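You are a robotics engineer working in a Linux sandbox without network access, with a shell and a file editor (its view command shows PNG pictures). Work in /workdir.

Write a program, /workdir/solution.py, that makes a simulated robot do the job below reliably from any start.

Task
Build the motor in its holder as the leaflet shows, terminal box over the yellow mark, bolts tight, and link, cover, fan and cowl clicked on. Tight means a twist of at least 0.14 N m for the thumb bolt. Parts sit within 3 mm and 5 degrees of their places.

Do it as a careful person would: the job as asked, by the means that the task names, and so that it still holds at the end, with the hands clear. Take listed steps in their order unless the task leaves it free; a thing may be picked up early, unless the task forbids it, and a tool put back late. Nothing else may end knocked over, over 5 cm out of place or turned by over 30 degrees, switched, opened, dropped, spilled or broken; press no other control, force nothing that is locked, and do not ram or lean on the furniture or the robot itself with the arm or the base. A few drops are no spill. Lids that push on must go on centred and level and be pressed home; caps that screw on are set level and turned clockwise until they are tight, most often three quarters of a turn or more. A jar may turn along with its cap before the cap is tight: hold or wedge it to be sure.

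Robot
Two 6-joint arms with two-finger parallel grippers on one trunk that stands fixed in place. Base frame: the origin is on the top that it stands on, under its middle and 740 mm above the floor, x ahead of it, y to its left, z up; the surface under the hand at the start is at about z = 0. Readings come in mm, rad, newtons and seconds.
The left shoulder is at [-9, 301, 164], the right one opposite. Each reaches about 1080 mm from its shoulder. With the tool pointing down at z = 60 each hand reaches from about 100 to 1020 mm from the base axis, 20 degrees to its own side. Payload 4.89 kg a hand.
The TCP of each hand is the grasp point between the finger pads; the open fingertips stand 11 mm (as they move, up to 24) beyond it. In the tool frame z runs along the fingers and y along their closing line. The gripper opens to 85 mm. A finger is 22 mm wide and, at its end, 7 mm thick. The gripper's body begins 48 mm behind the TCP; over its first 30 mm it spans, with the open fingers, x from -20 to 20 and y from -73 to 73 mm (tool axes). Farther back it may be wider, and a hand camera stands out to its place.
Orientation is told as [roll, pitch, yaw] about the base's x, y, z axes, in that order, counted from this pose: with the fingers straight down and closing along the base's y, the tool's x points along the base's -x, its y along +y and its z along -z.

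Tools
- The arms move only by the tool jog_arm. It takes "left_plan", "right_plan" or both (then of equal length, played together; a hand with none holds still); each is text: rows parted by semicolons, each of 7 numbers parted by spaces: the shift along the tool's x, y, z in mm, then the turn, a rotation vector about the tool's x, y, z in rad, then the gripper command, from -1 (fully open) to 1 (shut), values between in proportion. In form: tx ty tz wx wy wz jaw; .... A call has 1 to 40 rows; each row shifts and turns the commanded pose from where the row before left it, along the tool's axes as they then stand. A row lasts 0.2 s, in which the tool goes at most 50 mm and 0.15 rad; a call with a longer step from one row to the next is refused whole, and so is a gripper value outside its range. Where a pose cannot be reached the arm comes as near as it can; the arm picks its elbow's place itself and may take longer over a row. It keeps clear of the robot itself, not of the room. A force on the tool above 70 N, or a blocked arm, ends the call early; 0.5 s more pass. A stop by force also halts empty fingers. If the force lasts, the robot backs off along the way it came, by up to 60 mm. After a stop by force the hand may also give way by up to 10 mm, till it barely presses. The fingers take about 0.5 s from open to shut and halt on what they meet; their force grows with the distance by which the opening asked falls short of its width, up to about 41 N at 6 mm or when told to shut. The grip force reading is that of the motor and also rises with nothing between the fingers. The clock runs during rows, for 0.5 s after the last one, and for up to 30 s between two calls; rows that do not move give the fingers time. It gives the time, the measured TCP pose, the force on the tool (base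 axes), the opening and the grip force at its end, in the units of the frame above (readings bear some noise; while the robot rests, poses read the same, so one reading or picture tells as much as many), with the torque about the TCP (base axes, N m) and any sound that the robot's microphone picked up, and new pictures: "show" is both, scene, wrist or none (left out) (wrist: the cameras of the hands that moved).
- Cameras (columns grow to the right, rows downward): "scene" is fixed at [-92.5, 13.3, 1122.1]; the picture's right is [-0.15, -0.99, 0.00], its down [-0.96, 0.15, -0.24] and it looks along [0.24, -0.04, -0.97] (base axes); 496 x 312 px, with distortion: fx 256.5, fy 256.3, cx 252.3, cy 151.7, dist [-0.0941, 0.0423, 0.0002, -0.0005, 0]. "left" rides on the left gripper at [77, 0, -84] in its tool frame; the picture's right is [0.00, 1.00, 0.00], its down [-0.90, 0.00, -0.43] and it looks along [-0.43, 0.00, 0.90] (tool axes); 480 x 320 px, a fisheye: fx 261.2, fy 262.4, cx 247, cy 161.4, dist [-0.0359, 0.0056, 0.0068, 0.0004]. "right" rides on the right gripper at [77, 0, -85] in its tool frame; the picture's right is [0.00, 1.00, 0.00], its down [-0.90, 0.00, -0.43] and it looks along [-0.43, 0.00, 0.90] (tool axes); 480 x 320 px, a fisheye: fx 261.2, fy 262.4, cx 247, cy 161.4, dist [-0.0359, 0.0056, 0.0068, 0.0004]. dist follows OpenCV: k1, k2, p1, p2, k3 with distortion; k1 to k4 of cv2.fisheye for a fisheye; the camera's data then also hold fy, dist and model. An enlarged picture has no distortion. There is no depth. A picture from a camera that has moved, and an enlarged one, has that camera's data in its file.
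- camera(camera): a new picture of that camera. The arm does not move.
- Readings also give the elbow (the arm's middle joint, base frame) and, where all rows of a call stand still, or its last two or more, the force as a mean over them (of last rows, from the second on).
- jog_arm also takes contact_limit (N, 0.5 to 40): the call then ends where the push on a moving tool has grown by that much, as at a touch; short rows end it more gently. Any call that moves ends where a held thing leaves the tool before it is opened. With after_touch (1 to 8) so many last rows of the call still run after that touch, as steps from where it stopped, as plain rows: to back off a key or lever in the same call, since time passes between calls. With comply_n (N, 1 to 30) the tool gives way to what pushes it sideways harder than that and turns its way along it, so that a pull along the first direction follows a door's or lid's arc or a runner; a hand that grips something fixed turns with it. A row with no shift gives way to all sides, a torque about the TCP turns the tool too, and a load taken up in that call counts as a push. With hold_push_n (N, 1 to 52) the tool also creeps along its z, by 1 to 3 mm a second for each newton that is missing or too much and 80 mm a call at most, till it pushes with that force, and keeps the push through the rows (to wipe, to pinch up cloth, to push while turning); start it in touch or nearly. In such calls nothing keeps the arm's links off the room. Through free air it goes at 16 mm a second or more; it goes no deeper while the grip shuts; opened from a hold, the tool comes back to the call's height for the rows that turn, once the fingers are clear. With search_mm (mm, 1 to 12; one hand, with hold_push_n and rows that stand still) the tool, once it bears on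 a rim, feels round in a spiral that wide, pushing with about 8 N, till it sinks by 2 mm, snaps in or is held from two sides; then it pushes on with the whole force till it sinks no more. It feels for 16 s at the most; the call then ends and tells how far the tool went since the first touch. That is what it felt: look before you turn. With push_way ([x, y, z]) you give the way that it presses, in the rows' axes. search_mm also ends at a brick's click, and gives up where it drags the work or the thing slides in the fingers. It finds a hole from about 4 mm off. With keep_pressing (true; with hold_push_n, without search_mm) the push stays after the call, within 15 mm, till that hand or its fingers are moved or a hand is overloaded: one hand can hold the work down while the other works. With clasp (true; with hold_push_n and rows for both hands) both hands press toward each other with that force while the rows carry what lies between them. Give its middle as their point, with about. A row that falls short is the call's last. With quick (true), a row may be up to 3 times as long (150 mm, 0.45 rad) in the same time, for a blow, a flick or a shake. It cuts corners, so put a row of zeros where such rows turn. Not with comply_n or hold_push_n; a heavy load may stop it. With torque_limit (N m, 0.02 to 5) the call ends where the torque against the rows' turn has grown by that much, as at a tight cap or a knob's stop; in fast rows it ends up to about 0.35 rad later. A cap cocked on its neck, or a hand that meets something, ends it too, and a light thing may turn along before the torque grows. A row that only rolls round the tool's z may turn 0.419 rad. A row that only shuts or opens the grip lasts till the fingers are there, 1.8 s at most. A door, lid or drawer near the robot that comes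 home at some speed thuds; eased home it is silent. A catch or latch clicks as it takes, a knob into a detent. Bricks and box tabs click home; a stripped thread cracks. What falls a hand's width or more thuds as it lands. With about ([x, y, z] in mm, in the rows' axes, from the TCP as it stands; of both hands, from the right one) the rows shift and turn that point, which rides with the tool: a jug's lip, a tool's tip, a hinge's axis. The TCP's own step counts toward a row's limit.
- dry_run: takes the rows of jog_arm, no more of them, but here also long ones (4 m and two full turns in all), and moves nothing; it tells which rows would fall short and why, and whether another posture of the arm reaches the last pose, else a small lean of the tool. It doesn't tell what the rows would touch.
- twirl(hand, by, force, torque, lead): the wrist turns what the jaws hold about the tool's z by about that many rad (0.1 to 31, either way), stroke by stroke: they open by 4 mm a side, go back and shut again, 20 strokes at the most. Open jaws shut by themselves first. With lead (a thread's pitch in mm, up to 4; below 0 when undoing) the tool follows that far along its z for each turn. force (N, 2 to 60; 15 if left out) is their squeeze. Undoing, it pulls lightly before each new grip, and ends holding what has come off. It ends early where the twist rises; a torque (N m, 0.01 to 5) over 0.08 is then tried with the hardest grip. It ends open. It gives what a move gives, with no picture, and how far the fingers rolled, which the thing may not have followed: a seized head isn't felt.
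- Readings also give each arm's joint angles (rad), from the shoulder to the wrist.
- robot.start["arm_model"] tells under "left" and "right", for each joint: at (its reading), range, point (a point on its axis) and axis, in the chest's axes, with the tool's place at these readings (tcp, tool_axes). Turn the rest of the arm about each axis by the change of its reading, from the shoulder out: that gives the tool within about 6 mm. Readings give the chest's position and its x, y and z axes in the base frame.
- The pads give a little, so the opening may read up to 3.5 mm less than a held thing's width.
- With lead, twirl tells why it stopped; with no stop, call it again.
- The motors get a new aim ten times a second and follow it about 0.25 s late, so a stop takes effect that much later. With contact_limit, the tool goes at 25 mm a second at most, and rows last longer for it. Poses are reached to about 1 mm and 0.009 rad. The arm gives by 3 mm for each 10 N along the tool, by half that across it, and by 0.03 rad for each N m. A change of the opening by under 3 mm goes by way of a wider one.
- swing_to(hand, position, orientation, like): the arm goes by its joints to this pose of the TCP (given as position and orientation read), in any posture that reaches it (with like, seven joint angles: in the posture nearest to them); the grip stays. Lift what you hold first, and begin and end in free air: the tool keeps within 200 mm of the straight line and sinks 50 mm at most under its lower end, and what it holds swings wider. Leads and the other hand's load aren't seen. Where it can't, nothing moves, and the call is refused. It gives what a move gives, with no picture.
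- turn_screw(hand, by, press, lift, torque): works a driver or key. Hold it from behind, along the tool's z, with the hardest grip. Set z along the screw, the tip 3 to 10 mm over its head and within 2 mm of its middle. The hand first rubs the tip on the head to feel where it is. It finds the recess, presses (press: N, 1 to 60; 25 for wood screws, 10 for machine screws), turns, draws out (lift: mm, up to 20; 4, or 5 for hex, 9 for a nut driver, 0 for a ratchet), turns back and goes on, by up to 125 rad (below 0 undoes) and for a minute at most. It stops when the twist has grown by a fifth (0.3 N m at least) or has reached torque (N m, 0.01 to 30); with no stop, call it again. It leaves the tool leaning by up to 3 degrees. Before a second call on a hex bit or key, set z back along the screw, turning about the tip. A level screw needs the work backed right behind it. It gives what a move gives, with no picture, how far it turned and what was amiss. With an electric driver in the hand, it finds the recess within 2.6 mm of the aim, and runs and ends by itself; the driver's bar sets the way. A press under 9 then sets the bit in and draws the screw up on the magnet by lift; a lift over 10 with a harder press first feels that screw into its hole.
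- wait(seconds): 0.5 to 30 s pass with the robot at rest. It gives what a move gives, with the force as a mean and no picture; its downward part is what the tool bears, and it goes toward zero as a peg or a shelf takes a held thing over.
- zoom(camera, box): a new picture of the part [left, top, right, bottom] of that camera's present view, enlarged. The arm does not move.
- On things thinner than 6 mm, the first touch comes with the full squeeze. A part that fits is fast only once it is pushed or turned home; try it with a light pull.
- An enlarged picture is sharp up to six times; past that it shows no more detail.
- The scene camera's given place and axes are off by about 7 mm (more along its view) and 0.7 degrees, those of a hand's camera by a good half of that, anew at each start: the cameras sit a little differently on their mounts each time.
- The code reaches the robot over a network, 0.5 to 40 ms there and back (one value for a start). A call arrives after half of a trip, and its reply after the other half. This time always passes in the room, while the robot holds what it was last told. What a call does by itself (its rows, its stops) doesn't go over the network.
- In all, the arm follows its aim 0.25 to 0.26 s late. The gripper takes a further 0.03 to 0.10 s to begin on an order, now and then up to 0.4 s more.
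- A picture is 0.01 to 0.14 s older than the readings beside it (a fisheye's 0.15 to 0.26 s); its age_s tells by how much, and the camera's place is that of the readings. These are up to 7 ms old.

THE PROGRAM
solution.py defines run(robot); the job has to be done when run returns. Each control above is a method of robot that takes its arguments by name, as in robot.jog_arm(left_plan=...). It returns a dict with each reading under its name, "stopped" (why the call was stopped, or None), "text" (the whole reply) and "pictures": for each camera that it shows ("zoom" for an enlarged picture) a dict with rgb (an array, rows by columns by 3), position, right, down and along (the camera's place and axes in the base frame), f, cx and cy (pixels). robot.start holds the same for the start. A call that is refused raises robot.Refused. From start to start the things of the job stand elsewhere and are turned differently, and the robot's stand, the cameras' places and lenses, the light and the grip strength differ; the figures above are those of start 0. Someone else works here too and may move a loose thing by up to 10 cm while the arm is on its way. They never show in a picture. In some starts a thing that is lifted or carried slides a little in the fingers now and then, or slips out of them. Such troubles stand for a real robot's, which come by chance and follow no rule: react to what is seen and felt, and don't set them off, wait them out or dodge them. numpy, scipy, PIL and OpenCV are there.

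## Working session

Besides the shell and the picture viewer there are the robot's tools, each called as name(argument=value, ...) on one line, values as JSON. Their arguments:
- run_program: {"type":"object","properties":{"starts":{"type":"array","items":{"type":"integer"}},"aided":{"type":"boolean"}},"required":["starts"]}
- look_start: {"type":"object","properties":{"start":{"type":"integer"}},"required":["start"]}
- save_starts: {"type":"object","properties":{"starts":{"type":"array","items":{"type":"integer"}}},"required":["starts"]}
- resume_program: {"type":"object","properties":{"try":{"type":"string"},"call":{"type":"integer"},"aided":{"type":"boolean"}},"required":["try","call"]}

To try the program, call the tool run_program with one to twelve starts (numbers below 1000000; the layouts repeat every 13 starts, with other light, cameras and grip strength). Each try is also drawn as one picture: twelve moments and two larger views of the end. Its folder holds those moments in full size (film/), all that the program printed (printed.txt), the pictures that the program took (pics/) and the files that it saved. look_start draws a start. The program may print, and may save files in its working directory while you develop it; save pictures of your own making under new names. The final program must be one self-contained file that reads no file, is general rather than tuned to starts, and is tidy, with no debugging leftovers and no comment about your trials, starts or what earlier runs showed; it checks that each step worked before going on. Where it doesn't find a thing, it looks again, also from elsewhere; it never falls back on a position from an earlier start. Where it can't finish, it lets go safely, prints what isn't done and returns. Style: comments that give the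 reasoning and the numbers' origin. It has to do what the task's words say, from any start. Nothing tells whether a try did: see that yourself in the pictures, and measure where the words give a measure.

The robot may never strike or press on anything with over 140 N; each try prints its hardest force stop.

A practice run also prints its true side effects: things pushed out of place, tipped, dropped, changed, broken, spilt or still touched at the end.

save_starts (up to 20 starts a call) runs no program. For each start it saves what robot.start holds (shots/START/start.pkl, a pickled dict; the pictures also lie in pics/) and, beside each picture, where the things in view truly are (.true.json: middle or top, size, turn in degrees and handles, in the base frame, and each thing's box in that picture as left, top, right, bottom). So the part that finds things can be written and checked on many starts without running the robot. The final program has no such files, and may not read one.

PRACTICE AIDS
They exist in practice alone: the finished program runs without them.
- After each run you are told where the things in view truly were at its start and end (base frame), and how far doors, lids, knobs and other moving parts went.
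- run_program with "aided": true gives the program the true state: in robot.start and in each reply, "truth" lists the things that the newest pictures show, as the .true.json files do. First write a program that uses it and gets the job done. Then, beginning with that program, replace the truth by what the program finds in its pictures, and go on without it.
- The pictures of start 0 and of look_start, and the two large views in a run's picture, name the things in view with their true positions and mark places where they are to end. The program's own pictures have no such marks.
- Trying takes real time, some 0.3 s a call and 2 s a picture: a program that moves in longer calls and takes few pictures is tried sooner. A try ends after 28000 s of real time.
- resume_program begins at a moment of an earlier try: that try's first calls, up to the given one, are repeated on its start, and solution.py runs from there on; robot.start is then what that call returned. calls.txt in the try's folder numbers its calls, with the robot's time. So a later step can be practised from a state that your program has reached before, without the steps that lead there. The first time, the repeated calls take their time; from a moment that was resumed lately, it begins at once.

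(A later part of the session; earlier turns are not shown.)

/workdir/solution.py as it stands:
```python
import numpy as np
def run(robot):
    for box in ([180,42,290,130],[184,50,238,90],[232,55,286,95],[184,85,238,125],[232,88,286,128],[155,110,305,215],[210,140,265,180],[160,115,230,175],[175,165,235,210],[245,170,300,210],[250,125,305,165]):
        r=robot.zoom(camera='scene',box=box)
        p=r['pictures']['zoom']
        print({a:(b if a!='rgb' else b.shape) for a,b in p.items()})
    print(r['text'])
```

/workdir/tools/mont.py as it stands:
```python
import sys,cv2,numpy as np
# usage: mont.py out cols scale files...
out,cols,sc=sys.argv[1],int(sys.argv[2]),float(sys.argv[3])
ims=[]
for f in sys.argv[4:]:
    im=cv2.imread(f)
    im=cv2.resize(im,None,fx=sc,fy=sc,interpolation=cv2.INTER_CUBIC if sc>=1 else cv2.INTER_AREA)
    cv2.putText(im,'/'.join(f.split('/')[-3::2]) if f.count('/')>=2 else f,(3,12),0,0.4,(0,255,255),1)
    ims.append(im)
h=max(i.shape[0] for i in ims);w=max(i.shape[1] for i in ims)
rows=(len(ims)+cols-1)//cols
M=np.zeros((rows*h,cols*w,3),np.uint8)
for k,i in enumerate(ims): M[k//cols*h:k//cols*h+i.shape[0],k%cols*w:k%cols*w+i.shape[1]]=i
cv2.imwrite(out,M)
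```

View /workdir/tmp/a.png

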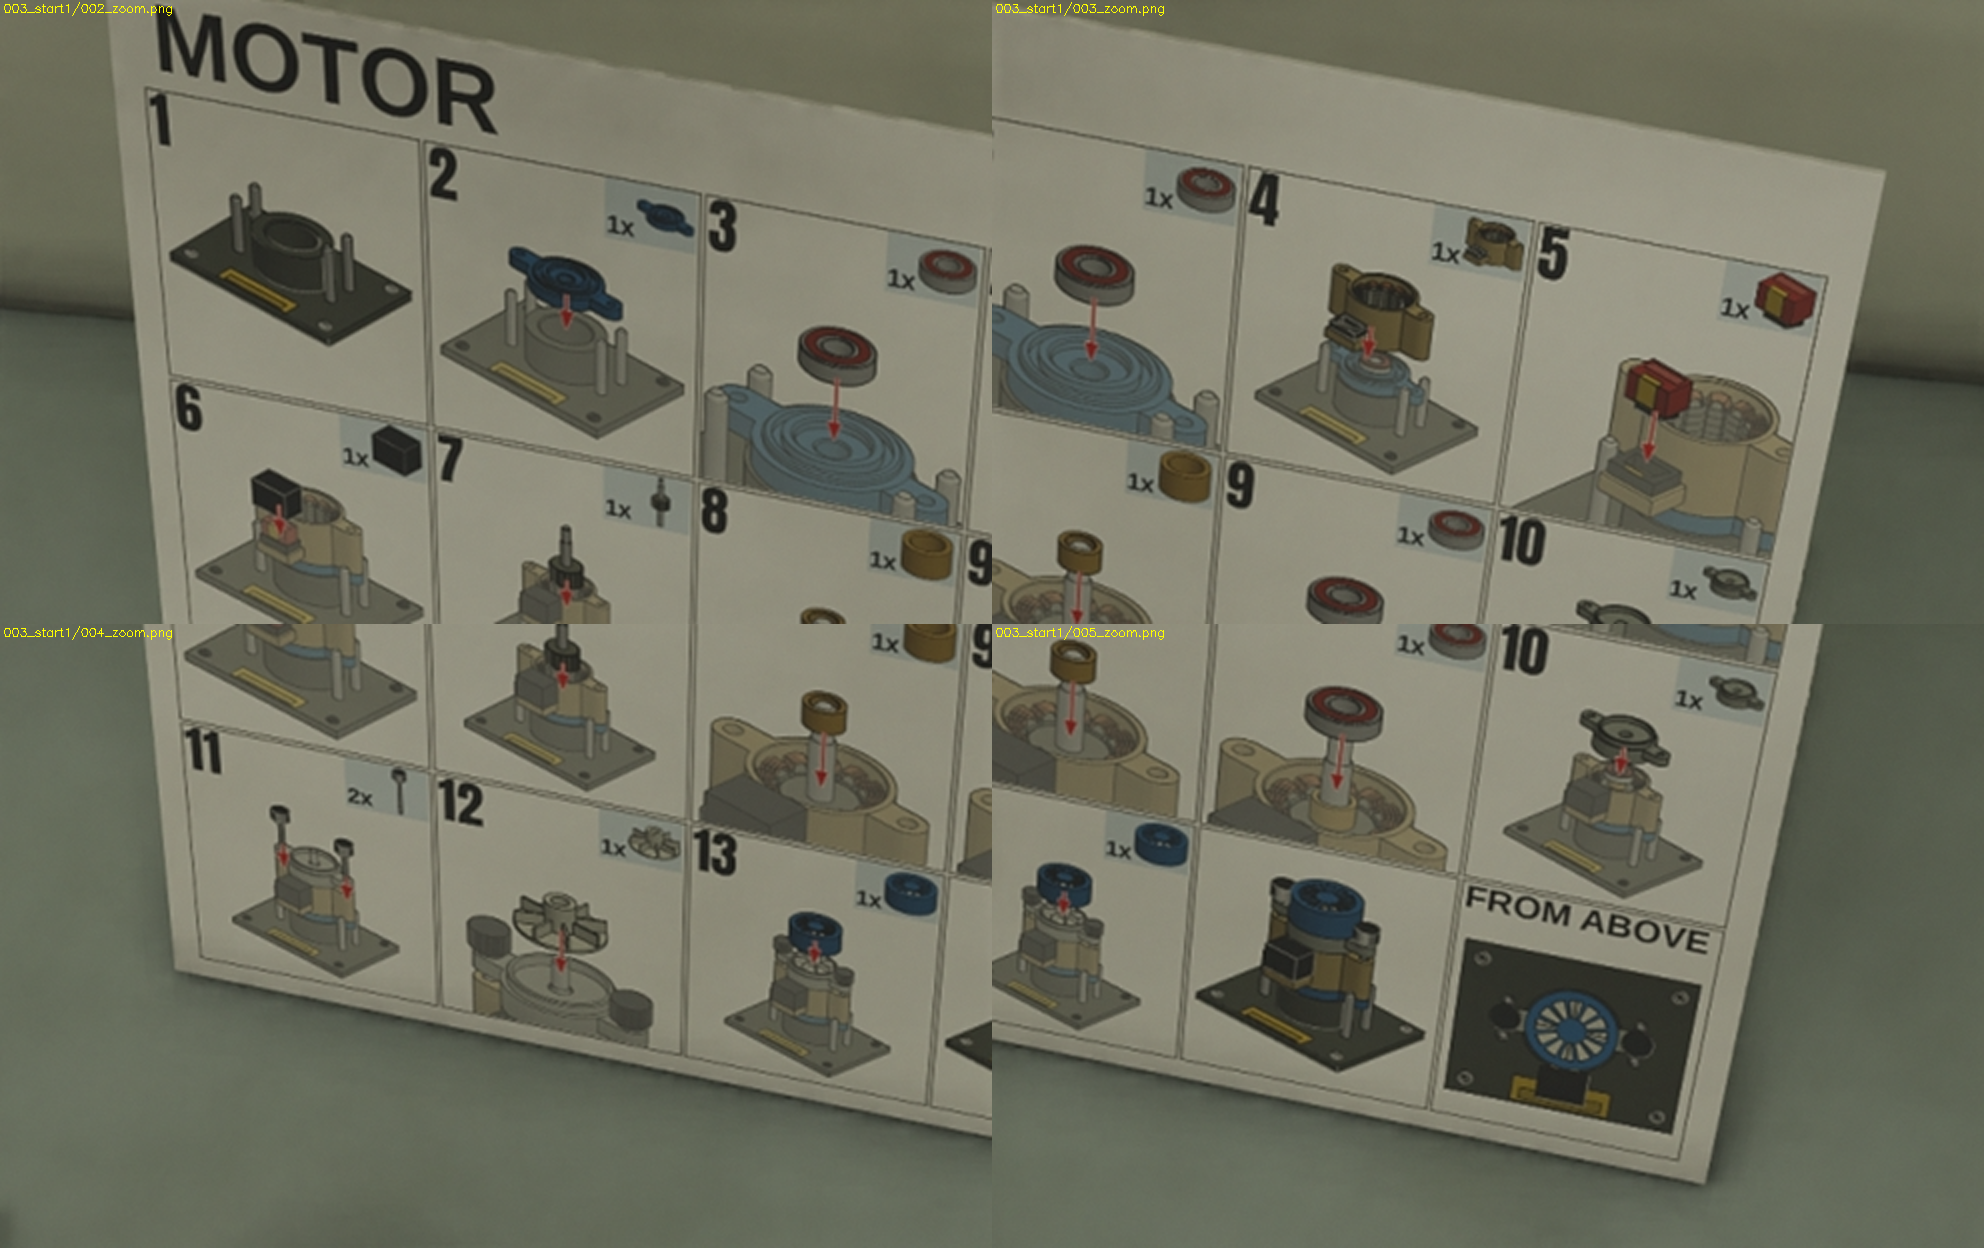

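View /workdir/tmp/b.png

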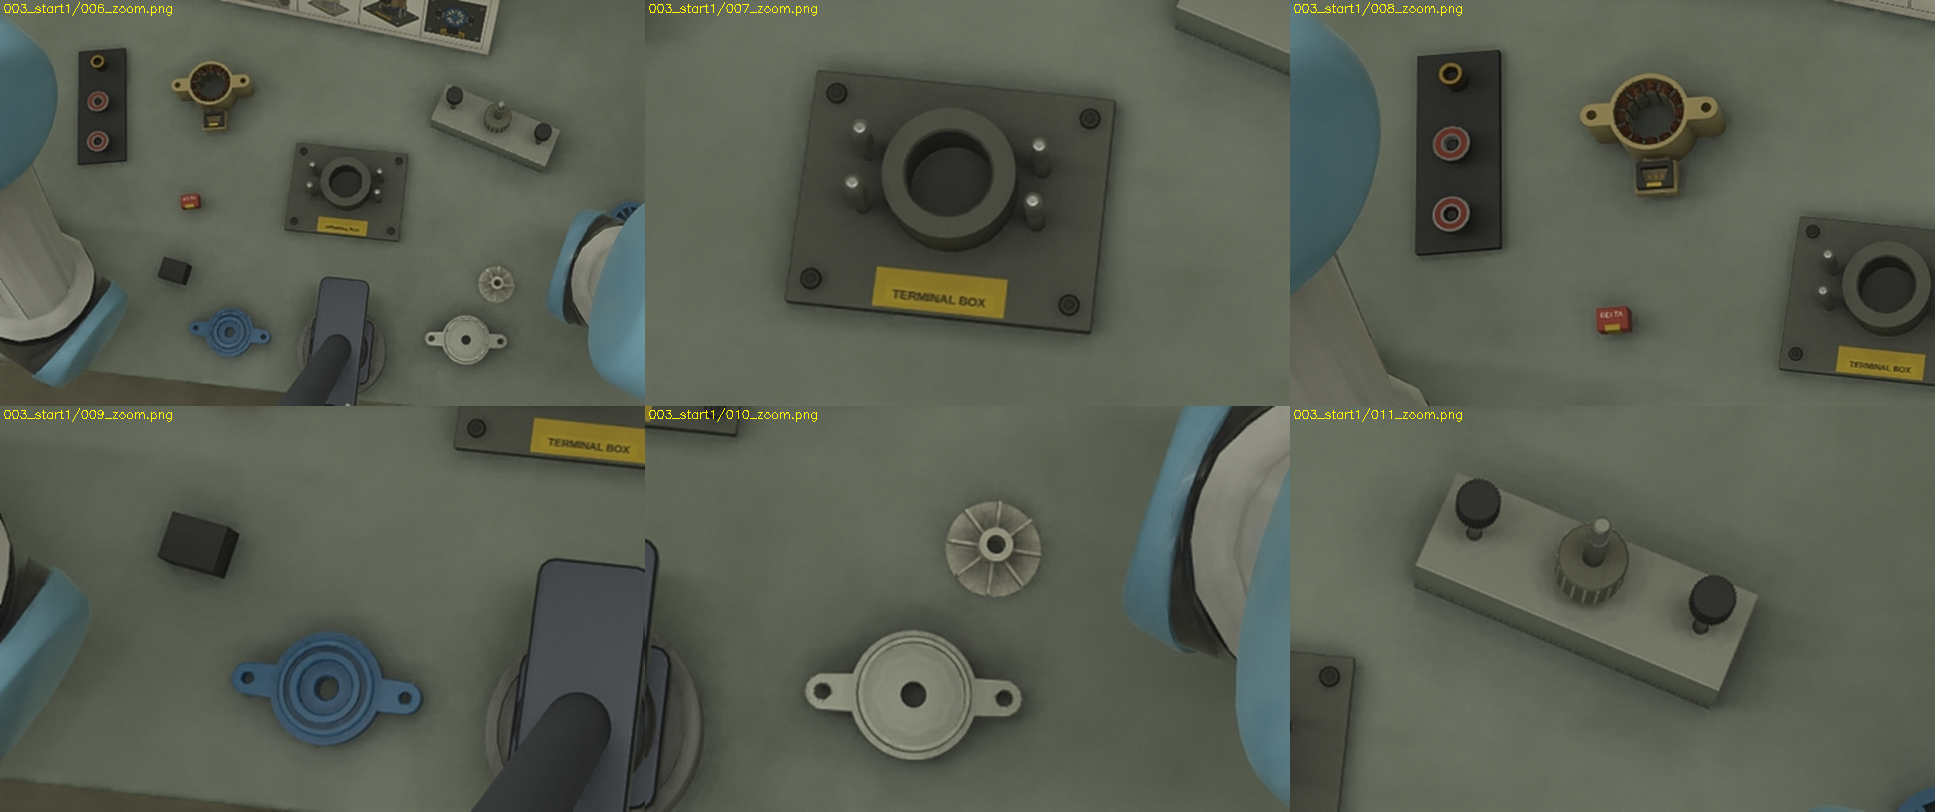

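View /workdir/tmp/c.png

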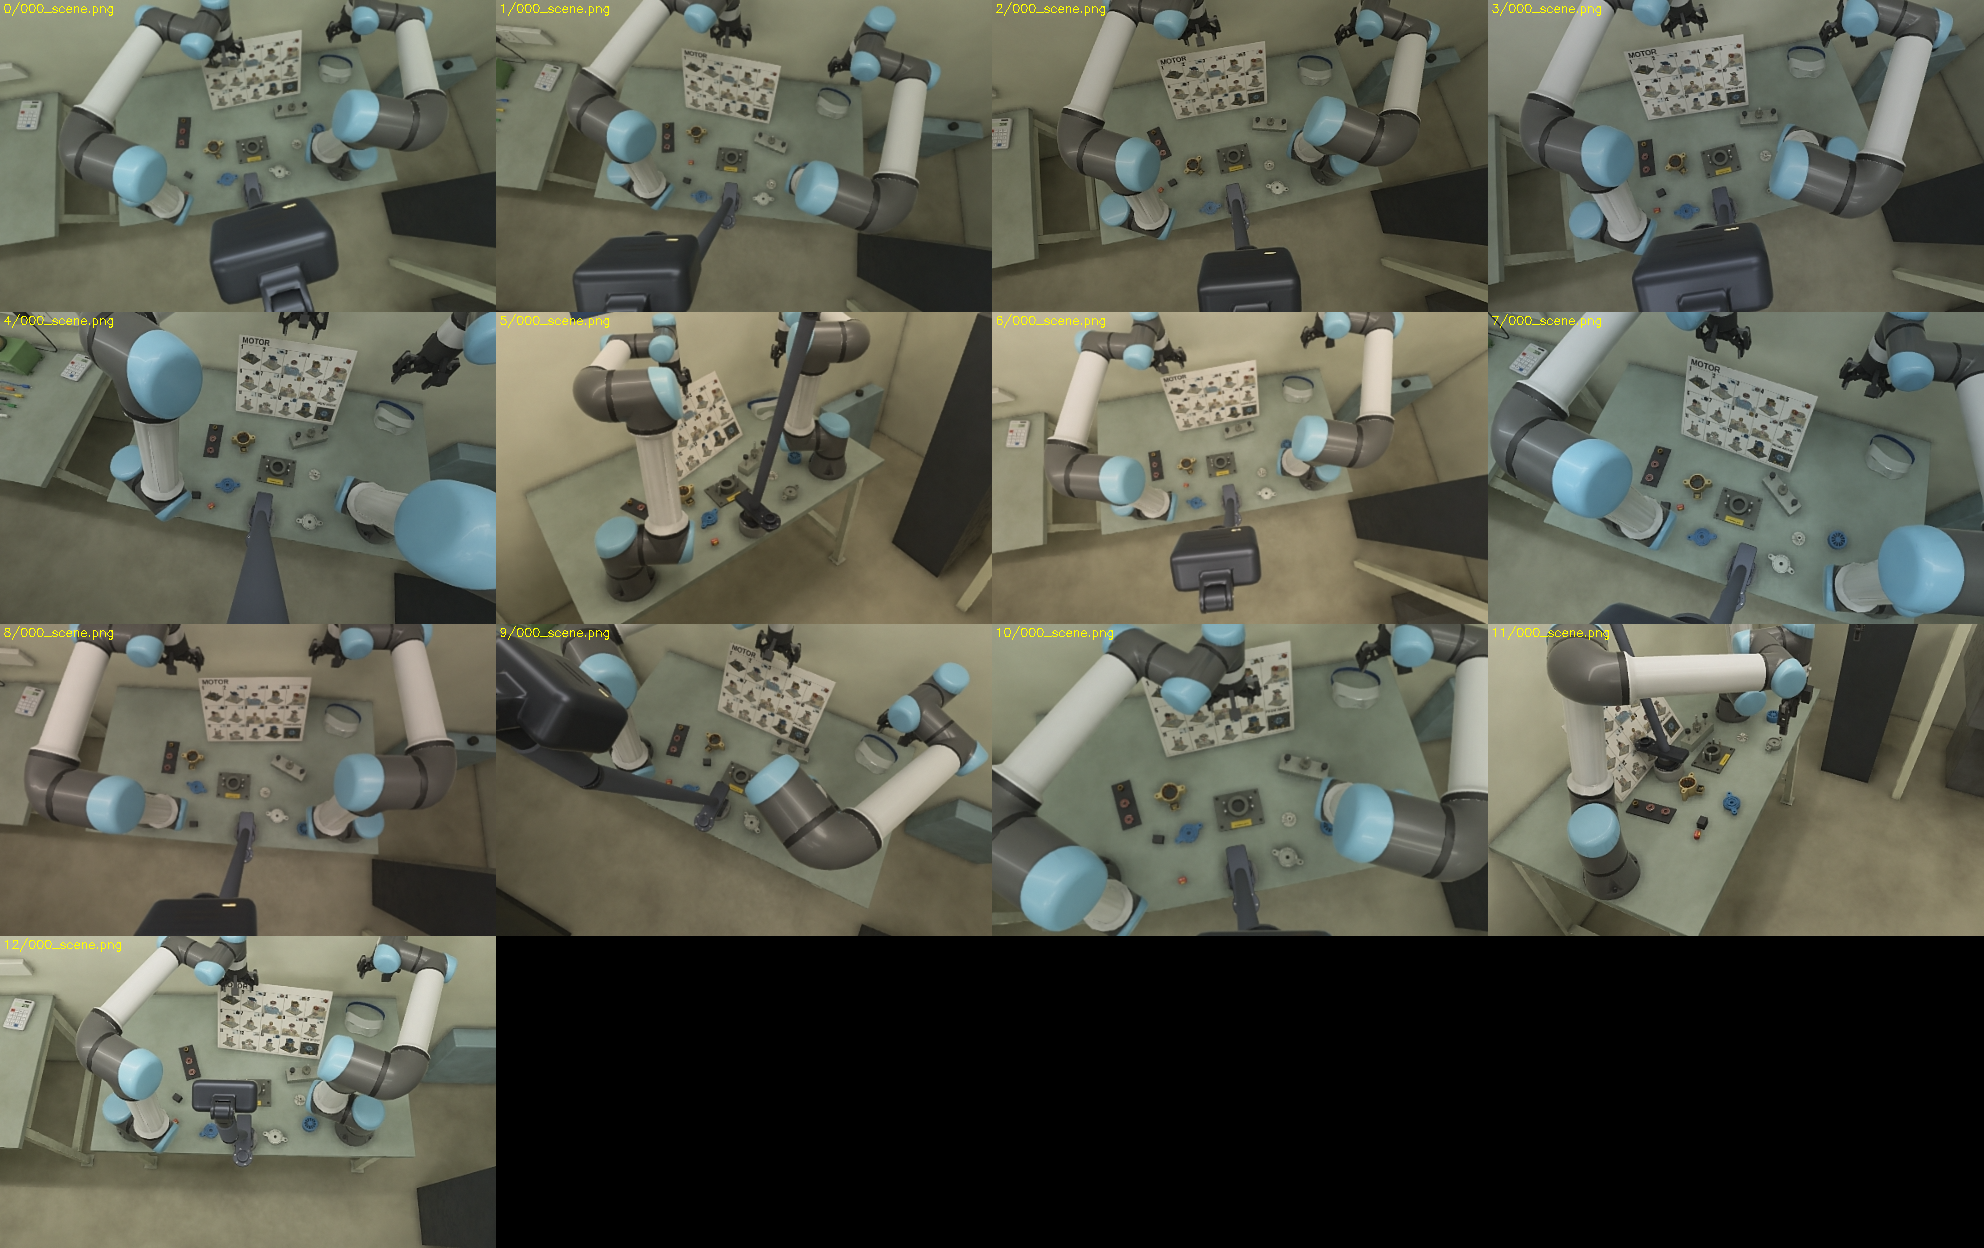

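```bash
cd /workdir; cat runs/003_start1/calls.txt | head -5; python3 - <<'E'
import pickle
for s in range(13):
    d=pickle.load(open(f'shots/{s}/start.pkl','rb'))
    print(s,d['left_position'],d['left_orientation'],d['right_position'],d['right_orientation'],d['chest position'],d['arm_model']['left']['point'][0],d['arm_model']['right']['point'][0])
    p=d['pictures']['left']; print('    ',p['f'],p['fy'],p['cx'],p['cy'],p['model'],p['dist'],p['rgb'].shape,p['position']-d['left_position'],p['along'])
    p=d['pictures']['scene']; print('    ',p['f'],p.get('fy'),p['cx'],p['cy'],p.get('model'),p.get('dist'),p['rgb'].shape)
E
```

```text
1 0.0 s zoom
2 0.1 s zoom
3 0.1 s zoom
4 0.1 s zoom
5 0.2 s zoom
0 [474.1, 25.8, 296.1] [0.0, 0.0, 0.0] [523.6, -442.8, 257.6] [0.0, 0.0, 0.0] [-0.0, 0.0, 164.0] [60.0, 420.0, 0.0] [60.0, -420.0, 0.0]
     261.2 262.4 247.0 161.4 fisheye [-0.0359  0.0056  0.0068  0.0004] (320, 480, 3) [-77.3  -0.5  84.6] [ 0.4289 -0.0011 -0.9033]
     256.5 256.3 252.3 151.7 radial [-0.0941  0.0423  0.0002 -0.0005  0.    ] (312, 496, 3)
1 [559.4, 42.7, 350.2] [0.0, 0.0, 0.0] [485.3, -388.9, 318.5] [-0.004, -0.002, 0.0] [-0.0, -0.3, 164.1] [60.0, 420.0, 0.0] [60.0, -420.0, 0.0]
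     261.2 262.4 247.0 161.4 fisheye [-0.0359  0.0056  0.0068  0.0004] (320, 480, 3) [-76.4  -0.3  84.6] [ 4.314e-01 -1.000e-04 -9.021e-01]
     247.9 247.7 252.3 151.7 radial [-0.0941  0.0423  0.0002 -0.0005  0.    ] (312, 496, 3)
2 [560.9, 1.9, 347.8] [0.0, 0.0, 0.0] [489.1, -553.2, 285.0] [0.0, -0.002, 0.0] [0.1, 0.2, 164.0] [60.0, 420.0, 0.0] [60.0, -420.0, 0.0]
     261.2 262.4 247.0 161.4 fisheye [-0.0359  0.0056  0.0068  0.0004] (320, 480, 3) [-77.2   0.1  84.4] [ 4.302e-01 -7.000e-04 -9.028e-01]
     274.4 274.2 252.3 151.7 radial [-0.0941  0.0423  0.0002 -0.0005  0.    ] (312, 496, 3)
3 [560.5, -24.9, 324.2] [0.0, 0.0, 0.0] [376.3, -473.5, 366.3] [0.0, 0.0, 0.0] [0.1, -0.1, 163.8] [60.0, 420.0, 0.0] [60.0, -420.0, 0.0]
     261.2 262.4 247.0 161.4 fisheye [-0.0359  0.0056  0.0068  0.0004] (320, 480, 3) [-77.3   0.1  84.5] [ 4.296e-01  4.000e-04 -9.030e-01]
     294.5 294.3 252.3 151.7 radial [-0.0941  0.0423  0.0002 -0.0005  0.    ] (312, 496, 3)
4 [560.6, -19.8, 318.5] [0.0, 0.0, 0.0] [427.2, -363.6, 321.2] [0.0, 0.0, 0.001] [-0.0, -0.1, 164.1] [60.0, 420.0, 0.0] [60.0, -420.0, 0.0]
     261.2 262.4 247.0 161.4 fisheye [-0.0359  0.0056  0.0068  0.0004] (320, 480, 3) [-76.2  -0.3  84.5] [ 4.303e-01 -2.000e-04 -9.027e-01]
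     225.6 225.4 252.3 151.7 radial [-0.0941  0.0423  0.0002 -0.0005  0.    ] (312, 496, 3)
5 [474.9, -0.6, 284.8] [0.0, 0.0, 0.0] [446.5, -519.5, 274.9] [0.0, 0.0, 0.0] [0.0, 0.0, 163.9] [60.0, 420.0, 0.0] [60.0, -420.0, 0.0]
     261.2 262.4 247.0 161.4 fisheye [-0.0359  0.0056  0.0068  0.0004] (320, 480, 3) [-77.5  -0.6  84.5] [ 4.306e-01  4.000e-04 -9.026e-01]
     390.1 389.8 252.3 151.7 radial [-0.0941  0.0423  0.0002 -0.0005  0.    ] (312, 496, 3)
6 [542.0, 145.8, 335.9] [0.0, 0.0, 0.0] [534.7, -446.0, 359.8] [0.0, 0.0, 0.0] [-0.1, 0.0, 164.2] [60.0, 420.0, 0.0] [60.0, -420.0, 0.0]
     261.2 262.4 247.0 161.4 fisheye [-0.0359  0.0056  0.0068  0.0004] (320, 480, 3) [-77.4  -0.5  84.9] [ 4.303e-01 -4.000e-04 -9.027e-01]
     244.5 244.3 252.3 151.7 radial [-0.0941  0.0423  0.0002 -0.0005  0.    ] (312, 496, 3)
7 [519.9, 210.9, 359.6] [0.0, 0.0, 0.0] [530.4, -181.9, 328.0] [0.002, -0.002, 0.0] [-0.0, -0.0, 164.1] [60.0, 420.0, 0.0] [60.0, -420.0, 0.0]
     261.2 262.4 247.0 161.4 fisheye [-0.0359  0.0056  0.0068  0.0004] (320, 480, 3) [-77.4   0.1  84.6] [ 0.4299 -0.0012 -0.9029]
     319.9 319.7 252.3 151.7 radial [-0.0941  0.0423  0.0002 -0.0005  0.    ] (312, 496, 3)
8 [507.9, 238.5, 361.1] [0.0, 0.0, 0.0] [591.9, -247.6, 328.3] [0.0, 0.0, 0.0] [0.0, 0.0, 163.9] [60.0, 420.0, 0.0] [60.0, -420.0, 0.0]
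     261.2 262.4 247.0 161.4 fisheye [-0.0359  0.0056  0.0068  0.0004] (320, 480, 3) [-77.2   0.4  84.5] [ 4.306e-01  2.000e-04 -9.025e-01]
     267.6 267.5 252.3 151.7 radial [-0.0941  0.0423  0.0002 -0.0005  0.    ] (312, 496, 3)
9 [474.6, -11.5, 327.1] [0.0, 0.0, 0.0] [407.1, -459.7, 277.9] [0.0, 0.0, 0.0] [-0.1, 0.1, 164.1] [60.0, 420.0, 0.0] [60.0, -420.0, 0.0]
     261.2 262.4 247.0 161.4 fisheye [-0.0359  0.0056  0.0068  0.0004] (320, 480, 3) [-76.   -0.5  84.4] [ 0.4306 -0.0019 -0.9025]
     282.9 282.7 252.3 151.7 radial [-0.0941  0.0423  0.0002 -0.0005  0.    ] (312, 496, 3)
10 [385.1, -52.0, 306.7] [0.0, 0.0, 0.001] [430.2, -451.1, 302.5] [0.0, 0.0, 0.0] [0.0, -0.1, 163.9] [60.0, 420.0, 0.0] [60.0, -420.0, 0.0]
     261.2 262.4 247.0 161.4 fisheye [-0.0359  0.0056  0.0068  0.0004] (320, 480, 3) [-77.8  -0.3  84.6] [ 0.4308 -0.0013 -0.9025]
     382.8 382.5 252.3 151.7 radial [-0.0941  0.0423  0.0002 -0.0005  0.    ] (312, 496, 3)
11 [476.0, 627.3, 338.6] [0.0, 0.0, 0.0] [384.3, 58.2, 287.2] [0.0, 0.0, 0.0] [-0.0, 0.1, 163.9] [60.0, 420.0, 0.0] [60.0, -420.0, 0.0]
     261.2 262.4 247.0 161.4 fisheye [-0.0359  0.0056  0.0068  0.0004] (320, 480, 3) [-77.3   0.8  84.6] [ 0.4308 -0.0015 -0.9024]
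     390.1 389.8 252.3 151.7 radial [-0.0941  0.0423  0.0002 -0.0005  0.    ] (312, 496, 3)
12 [474.0, 29.3, 299.3] [0.0, 0.0, 0.0] [521.2, -452.4, 324.4] [0.0, 0.0, 0.0] [0.1, 0.0, 164.1] [60.0, 420.0, 0.0] [60.0, -420.0, 0.0]
     261.2 262.4 247.0 161.4 fisheye [-0.0359  0.0056  0.0068  0.0004] (320, 480, 3) [-76.4   0.5  84.6] [ 4.309e-01  8.000e-04 -9.024e-01]
     390.1 389.8 252.3 151.7 radial [-0.0941  0.0423  0.0002 -0.0005  0.    ] (312, 496, 3)
```

View /workdir/runs/003_start1/film.png

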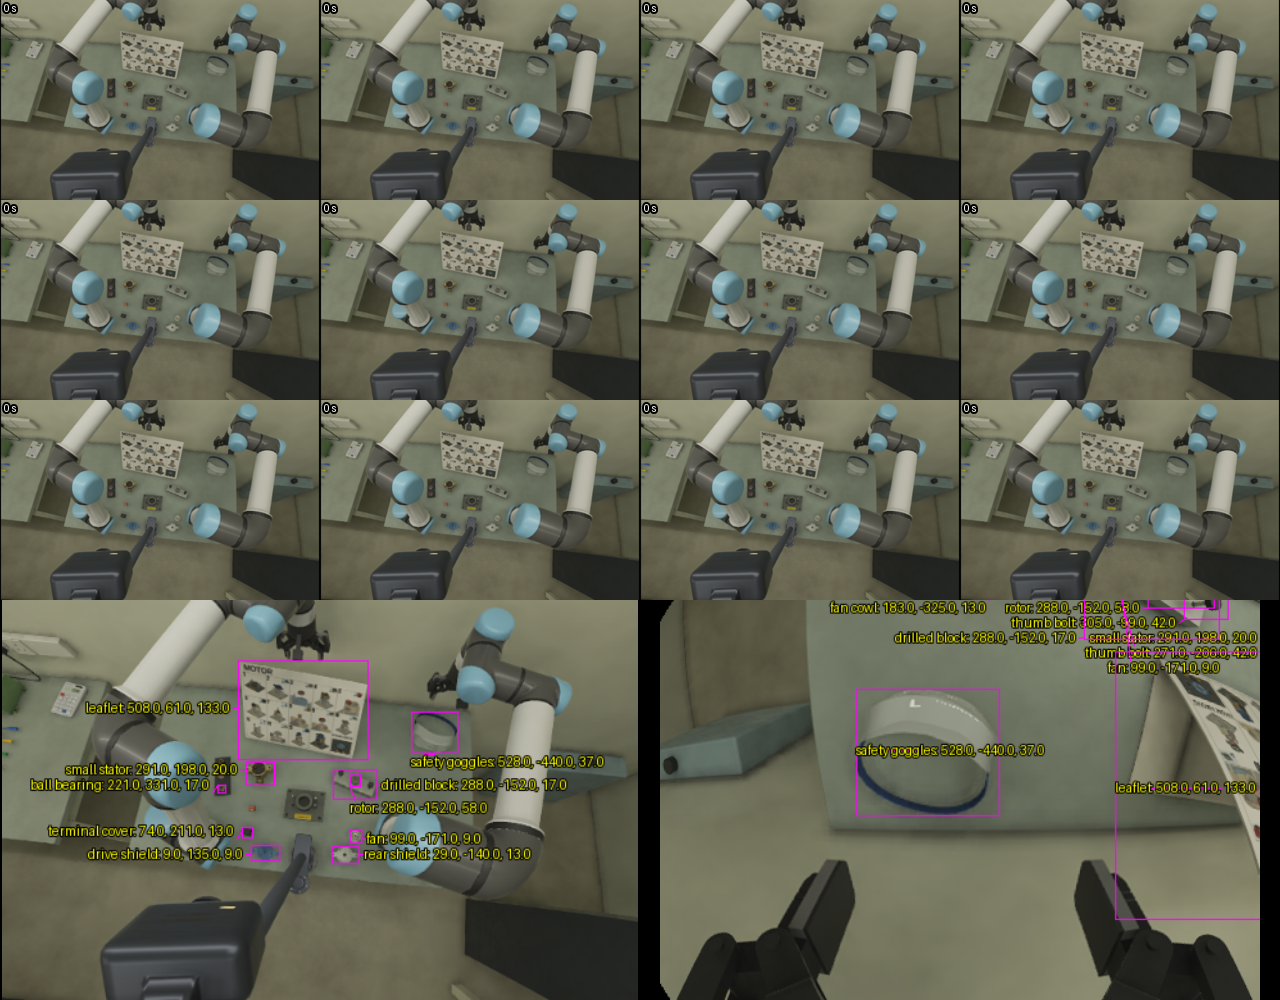

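```bash
cd /workdir; mkdir -p dev; cat > dev/lib0.py <<'E'
import numpy as np, pickle, os, time
from scipy.spatial.transform import Rotation as Rot
R0=np.diag([-1.,1,-1])
def rpy(o): return Rot.from_euler('xyz',o).as_matrix()@R0
def down(yaw,pitch=0): return Rot.from_euler('z',yaw,degrees=True).as_matrix()@Rot.from_euler('y',pitch,degrees=True).as_matrix()@R0
LOG=[]
class Arm:
    def __init__(s,robot,side,st):
        s.r=robot;s.side=side;s.st=st;s.jaw=-1. if st['r'][side+'_gripper_force']<3 else 1.
    def g(s,k): return np.array(s.st['r'][s.side+'_'+k])
    @property
    def p(s): return s.g('position')
    @property
    def R(s): return rpy(s.g('orientation'))
    def call(s,name,**k):
        r=getattr(s.r,name)(**k)
        if 'left_position' in r: s.st['r']=r
        LOG.append((name,k,r))
        return r
    def jog(s,rows,**k):
        return s.call('jog_arm',**{s.side+'_plan':';'.join(' '.join('%.4f'%v for v in r) for r in rows)},**k)
    def rows(s,p,R=None,step=40,rstep=.14,still=0):
        p0,Ra=s.p,s.R
        if R is None:R=Ra
        w=Rot.from_matrix(Ra.T@R).as_rotvec();d=np.array(p)-p0
        n=int(max(1,np.ceil(np.linalg.norm(d)/step),np.ceil(np.linalg.norm(w)/rstep)))
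        rows=[]
        for i in range(n):
            Ri=Ra@Rot.from_rotvec(w*i/n).as_matrix()
            rows.append([*(Ri.T@d/n),*(w/n),s.jaw])
        return rows+[[0]*6+[s.jaw]]*still
    def go(s,p,R=None,step=40,still=0,v=True,**k):
        if R is None:R=s.R
        r=s.jog(s.rows(p,R,step,still=still),**k)
        if v: print(len(LOG),s.side,'go',np.round(p,1),'err',np.round(s.p-p,2),np.round(Rot.from_matrix(s.R@R.T).as_rotvec(),3),'F',s.g('force'),'w',s.g('grip_width'),r['stopped'],extra(r))
        return r
    def grip(s,j,n=1):
        s.jaw=j
        r=s.jog([[0]*6+[j]]*n)
        print(len(LOG),s.side,'grip',j,s.p,'F',s.g('force'),'w',s.g('grip_width'),s.g('gripper_force'),r['stopped'],extra(r))
    def open(s,w): s.grip(1-2*w/85.)
    def pic(s): return s.call('camera',camera=s.side)
    def zoom(s,box): return s.call('zoom',camera=s.side,box=box)
def extra(r):
    return ' | '.join(l for l in r['text'].split('\n') if not l.startswith(('left_','right_','chest','clock','pictures')))
def save():
    pickle.dump(LOG,open('log.pkl','wb'))
E
cat > dev/e1.py <<'E'
def run(robot):
    st={'r':robot.start}
    print(os.getcwd(), robot.start['truth'])
    L=Arm(robot,'left',st);Rr=Arm(robot,'right',st)
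    L.go([300,60,350],down(0)); r=L.pic(); print(r['text'],r.keys())
    L.go([230,60,300],down(-90)); L.pic()
    for i in range(3):
        L.jog([[0]*6+[-1]]); print(L.p,L.g('orientation'))
    r=L.call('dry_run',left_plan='0 0 200 0 0 0 -1;0 0 0 0 0 -1.57 -1;100 0 0 0 0 0 -1;100 0 0 0 0 0 -1');print(r)
    L.go([170,0,140],down(-90)); r=L.pic(); print(r['truth'])
    L.go([170,0,140],down(-90)); 
    r=L.zoom([150,30,330,150]);print(r['text'],r.keys())
    L.go([170,0,140],down(-180)); L.pic()
    L.go([170,0,140],down(-90)); L.pic()
    L.go([170,0,140],down(0)); L.pic()
    L.go([170,0,140],down(90)); L.pic()
    L.call('camera',camera='scene')
    save()
E
cat dev/lib0.py dev/e1.py > solution.py
```

```text
(no output)
```

run_program(starts=[1], aided=true)

```text
start 1: the program ran to its end; ended at 21 s after 21 calls; force stops 0; side effects: none; picture: runs/004_start1/film.png
truly, at the start (base frame, mm): drive shield middle [9.0, 135.0, 9.0], turned -91.0 degrees; ball bearing middle [221.0, 331.0, 17.0], turned -79.0 degrees; small stator middle [291.0, 198.0, 20.0], turned -80.0 degrees; rotor middle [288.0, -152.0, 58.0], turned -108.0 degrees; spacer sleeve middle [323.0, 350.0, 18.0], turned -79.0 degrees; ball bearing middle [272.0, 340.0, 17.0], turned -79.0 degrees; rear shield middle [29.0, -140.0, 13.0], turned -86.0 degrees; thumb bolt middle [305.0, -99.0, 42.0], turned -108.0 degrees; thumb bolt middle [271.0, -206.0, 42.0], turned -108.0 degrees; delta link middle [159.0, 206.0, 10.0], turned -79.0 degrees; terminal cover middle [74.0, 211.0, 13.0], turned -99.0 degrees; fan middle [99.0, -171.0, 9.0], turned -93.0 degrees; fan cowl middle [183.0, -325.0, 13.0], turned -63.0 degrees; leaflet middle [508.0, 61.0, 133.0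], turned -96.0 degrees; safety goggles middle [528.0, -440.0, 37.0], turned -105.0 degrees; drilled block middle [288.0, -152.0, 17.0], turned -108.0 degrees
truly, at the end (base frame, mm): drive shield middle [9.0, 135.0, 9.0], turned -91.0 degrees; ball bearing middle [221.0, 331.0, 17.0], turned -79.0 degrees; small stator middle [291.0, 198.0, 20.0], turned -80.0 degrees; rotor middle [288.0, -152.0, 58.0], turned -108.0 degrees; rear shield middle [29.0, -140.0, 13.0], turned -86.0 degrees; thumb bolt middle [305.0, -99.0, 42.0], turned -108.0 degrees; thumb bolt middle [271.0, -206.0, 42.0], turned -108.0 degrees; delta link middle [159.0, 206.0, 10.0], turned -79.0 degrees; terminal cover middle [74.0, 211.0, 13.0], turned -99.0 degrees; fan middle [99.0, -171.0, 9.0], turned -93.0 degrees; fan cowl middle [183.0, -325.0, 13.0], turned -63.0 degrees; drilled block middle [288.0, -152.0, 17.0], turned -108.0 degrees; safety goggles middle [528.0, -440.0, 37.0], turned -105.0 degrees; leaflet middle [508.0, 61.0, 133.0], turned -96.0 degrees; bearing plate middle [272.0, 340.0, 9.0], turned -79.0 degrees
p_z': [4.0, 112.0]}, {'name': 'rear shield', 'centre': [29.0, -140.0, 13.0], 'size': [96.0, 56.0, 25.0], 'yaw': -86.0, 'tilt': 0, 'foot_top_z': [0.0, 25.0]}, {'name': 'thumb bolt', 'centre': [305.0, -99.0, 42.0], 'size': [20.0, 20.0, 77.0], 'yaw': -108.0, 'tilt': 0, 'foot_top_z': [4.0, 81.0]}, {'name': 'thumb bolt', 'centre': [271.0, -206.0, 42.0], 'size': [20.0, 20.0, 77.0], 'yaw': -108.0, 'tilt': 0, 'foot_top_z': [4.0, 81.0]}, {'name': 'delta link', 'centre': [159.0, 206.0, 10.0], 'size': [22.0, 16.0, 20.0], 'yaw': -79.0, 'tilt': 0, 'foot_top_z': [0.0, 20.0]}, {'name': 'terminal cover', 'centre': [74.0, 211.0, 13.0], 'size': [30.0, 24.0, 25.0], 'yaw': -99.0,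 'tilt': 0, 'foot_top_z': [0.0, 25.0]}, {'name': 'fan', 'centre': [99.0, -171.0, 9.0], 'size': [43.0, 43.0, 18.0], 'yaw': -93.0, 'tilt': 0, 'foot_top_z': [0.0, 18.0]}, {'name': 'fan cowl', 'centre': [183.0, -325.0, 13.0], 'size': [56.0, 56.0, 25.0], 'yaw': -63.0, 'tilt': 0, 'foot_top_z': [0.0, 25.0]}, {'name': 'drilled block', 'centre': [288.0, -152.0, 17.0], 'size': [150.0, 50.0, 34.0], 'yaw': -108.0, 'tilt': 0, 'foot_top_z': [0.0, 34.0]}, {'name': 'safety goggles', 'centre': [528.0, -440.0, 37.0], 'size': [164.0, 159.0, 76.0], 'yaw': -105.0, 'tilt': 1, 'foot_top_z': [-1.0, 76.0]}, {'name': 'leaflet', 'centre': [508.0, 61.0, 133.0], 'size': [420.0, 193.0, 265.0], 'yaw': -96.0, 'tilt': 0, 'foot_top_z': [0.0, 265.0]}, {'name': 'bearing plate', 'centre': [272.0, 340.0, 9.0], 'size': [60.0, 150.0, 18.0], 'yaw': -79.0, 'tilt': 0, 'foot_top_z': [0.0, 18.0]}]
11 left go [170   0 140] err [ 0.2  0.5 -0.1] [-0.005  0.002  0.002] F [ 1.2  1.1 -0.2] w 85.2 None left joints allow a turn about the tool's z of: [2.443, -3.491]
2.29 times; it has an f, cx and cy of its own dict_keys(['stopped', 'text', '2.29 times; it has an f, cx and cy of its own', 'truth', 'pictures'])
13 left go [170   0 140] err [ 1.1  0.6 -1.3] [-0.005 -0.004 -0.006] F [-0.1  0.6 -0.2] w 85.2 None left joints allow a turn about the tool's z of: [0.873, -5.061]
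15 left go [170   0 140] err [-0.5  0.2  0.1] [ 0.007 -0.003 -0.   ] F [-0.2  0.2  0.3] w 85.2 None left joints allow a turn about the tool's z of: [2.443, -3.491]
17 left go [170   0 140] err [ 0.4  0.3 -0.8] [-0.002  0.003 -0.001] F [-0.2  1.1  0. ] w 85.2 None left joints allow a turn about the tool's z of: [4.014, -1.92]
19 left go [170   0 140] err [-0.4 -0.1  0.8] [-0.003 -0.     0.   ] F [-0.7 -0.5  0.8] w 85.2 None left joints allow a turn about the tool's z of: [5.585, -0.349]
```

```bash
cd /workdir; cut -c1-420 runs/004_start1/printed.txt | head -50; ls runs/004_start1 runs/004_start1/pics | tr '\n' ' '; python3 tools/mont.py tmp/a.png 3 1.3 $(ls runs/004_start1/pics/*.png | tail -n +4)
```

```text
/workdir/runs/004_start1 [{'name': 'drive shield', 'centre': [9.0, 135.0, 9.0], 'size': [96.0, 56.0, 18.0], 'yaw': -91.0, 'tilt': 0, 'foot_top_z': [0.0, 18.0]}, {'name': 'ball bearing', 'centre': [221.0, 331.0, 17.0], 'size': [26.0, 26.0, 8.0], 'yaw': -79.0, 'tilt': 0, 'foot_top_z': [13.0, 21.0]}, {'name': 'small stator', 'centre': [291.0, 198.0, 20.0], 'size': [96.0, 81.0, 40.0], 'yaw': -80.0, 'tilt': 0, 'foot_top_z
1 left go [300  60 350] err [-0.5  1.1  0.1] [ 0.    -0.003  0.   ] F [0.4 0.3 0.1] w 85.2 None left joints allow a turn about the tool's z of: [3.665, -2.269]
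taken dict_keys(['stopped', 'text', 'taken', 'truth', 'pictures'])
3 left go [230  60 300] err [-0.5 -2.1  0. ] [ 0.002  0.002 -0.002] F [-0.2 -0.3  0.9] w 85.2 None left joints allow a turn about the tool's z of: [2.269, -3.84]
[229.6  58.  300. ] [-0.003  0.002 -1.569]
[229.6  58.  300. ] [-0.003  0.002 -1.569]
[229.6  58.  300. ] [-0.003  0.002 -1.569]
{'stopped': None, 'text': "left hand would fall short: row 4 (row 4: the arm would meet the robot's body; short by 11.0 mm and 0.0 rad; no clear posture reaches the last pose from here; it does with the tool turned by [-0.367, 0.367, 0.0] rad about the base axes)", 'left hand would fall short': "row 4 (row 4: the arm would meet the robot's body; short by 11.0 mm and 0.0 rad; no clear posture reaches the last pose fro
9 left go [170   0 140] err [-0.8  0.2  1.6] [0.005 0.002 0.002] F [-0.6 -0.7 -0.5] w 85.2 None left joints allow a turn about the tool's z of: [2.443, -3.491]
[{'name': 'drive shield', 'centre': [9.0, 135.0, 9.0], 'size': [96.0, 56.0, 18.0], 'yaw': -91.0, 'tilt': 0, 'foot_top_z': [0.0, 18.0]}, {'name': 'ball bearing', 'centre': [221.0, 331.0, 17.0], 'size': [26.0, 26.0, 8.0], 'yaw': -79.0, 'tilt': 0, 'foot_top_z': [13.0, 21.0]}, {'name': 'small stator', 'centre': [291.0, 198.0, 20.0], 'size': [96.0, 81.0, 40.0], 'yaw': -80.0, 'tilt': 0, 'foot_top_z': [0.0, 40.0]}, {'name':
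11 left go [170   0 140] err [ 0.2  0.5 -0.1] [-0.005  0.002  0.002] F [ 1.2  1.1 -0.2] w 85.2 None left joints allow a turn about the tool's z of: [2.443, -3.491]
2.29 times; it has an f, cx and cy of its own dict_keys(['stopped', 'text', '2.29 times; it has an f, cx and cy of its own', 'truth', 'pictures'])
13 left go [170   0 140] err [ 1.1  0.6 -1.3] [-0.005 -0.004 -0.006] F [-0.1  0.6 -0.2] w 85.2 None left joints allow a turn about the tool's z of: [0.873, -5.061]
15 left go [170   0 140] err [-0.5  0.2  0.1] [ 0.007 -0.003 -0.   ] F [-0.2  0.2  0.3] w 85.2 None left joints allow a turn about the tool's z of: [2.443, -3.491]
17 left go [170   0 140] err [ 0.4  0.3 -0.8] [-0.002  0.003 -0.001] F [-0.2  1.1  0. ] w 85.2 None left joints allow a turn about the tool's z of: [4.014, -1.92]
19 left go [170   0 140] err [-0.4 -0.1  0.8] [-0.003 -0.     0.   ] F [-0.7 -0.5  0.8] w 85.2 None left joints allow a turn about the tool's z of: [5.585, -0.349]
runs/004_start1: calls.txt film film.png log.pkl pics printed.txt solution.py  runs/004_start1/pics: 000_left.json 000_left.png 000_right.json 000_right.png 000_scene.json 000_scene.png 002_left.json 002_left.png 004_left.json 004_left.png 011_left.json 011_left.png 013_zoom.json 013_zoom.png 016_left.json 016_left.png 018_left.json 018_left.png 021_left.json 021_left.png 023_left.json 023_left.png 024_scene.json 024_scene.png 
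```

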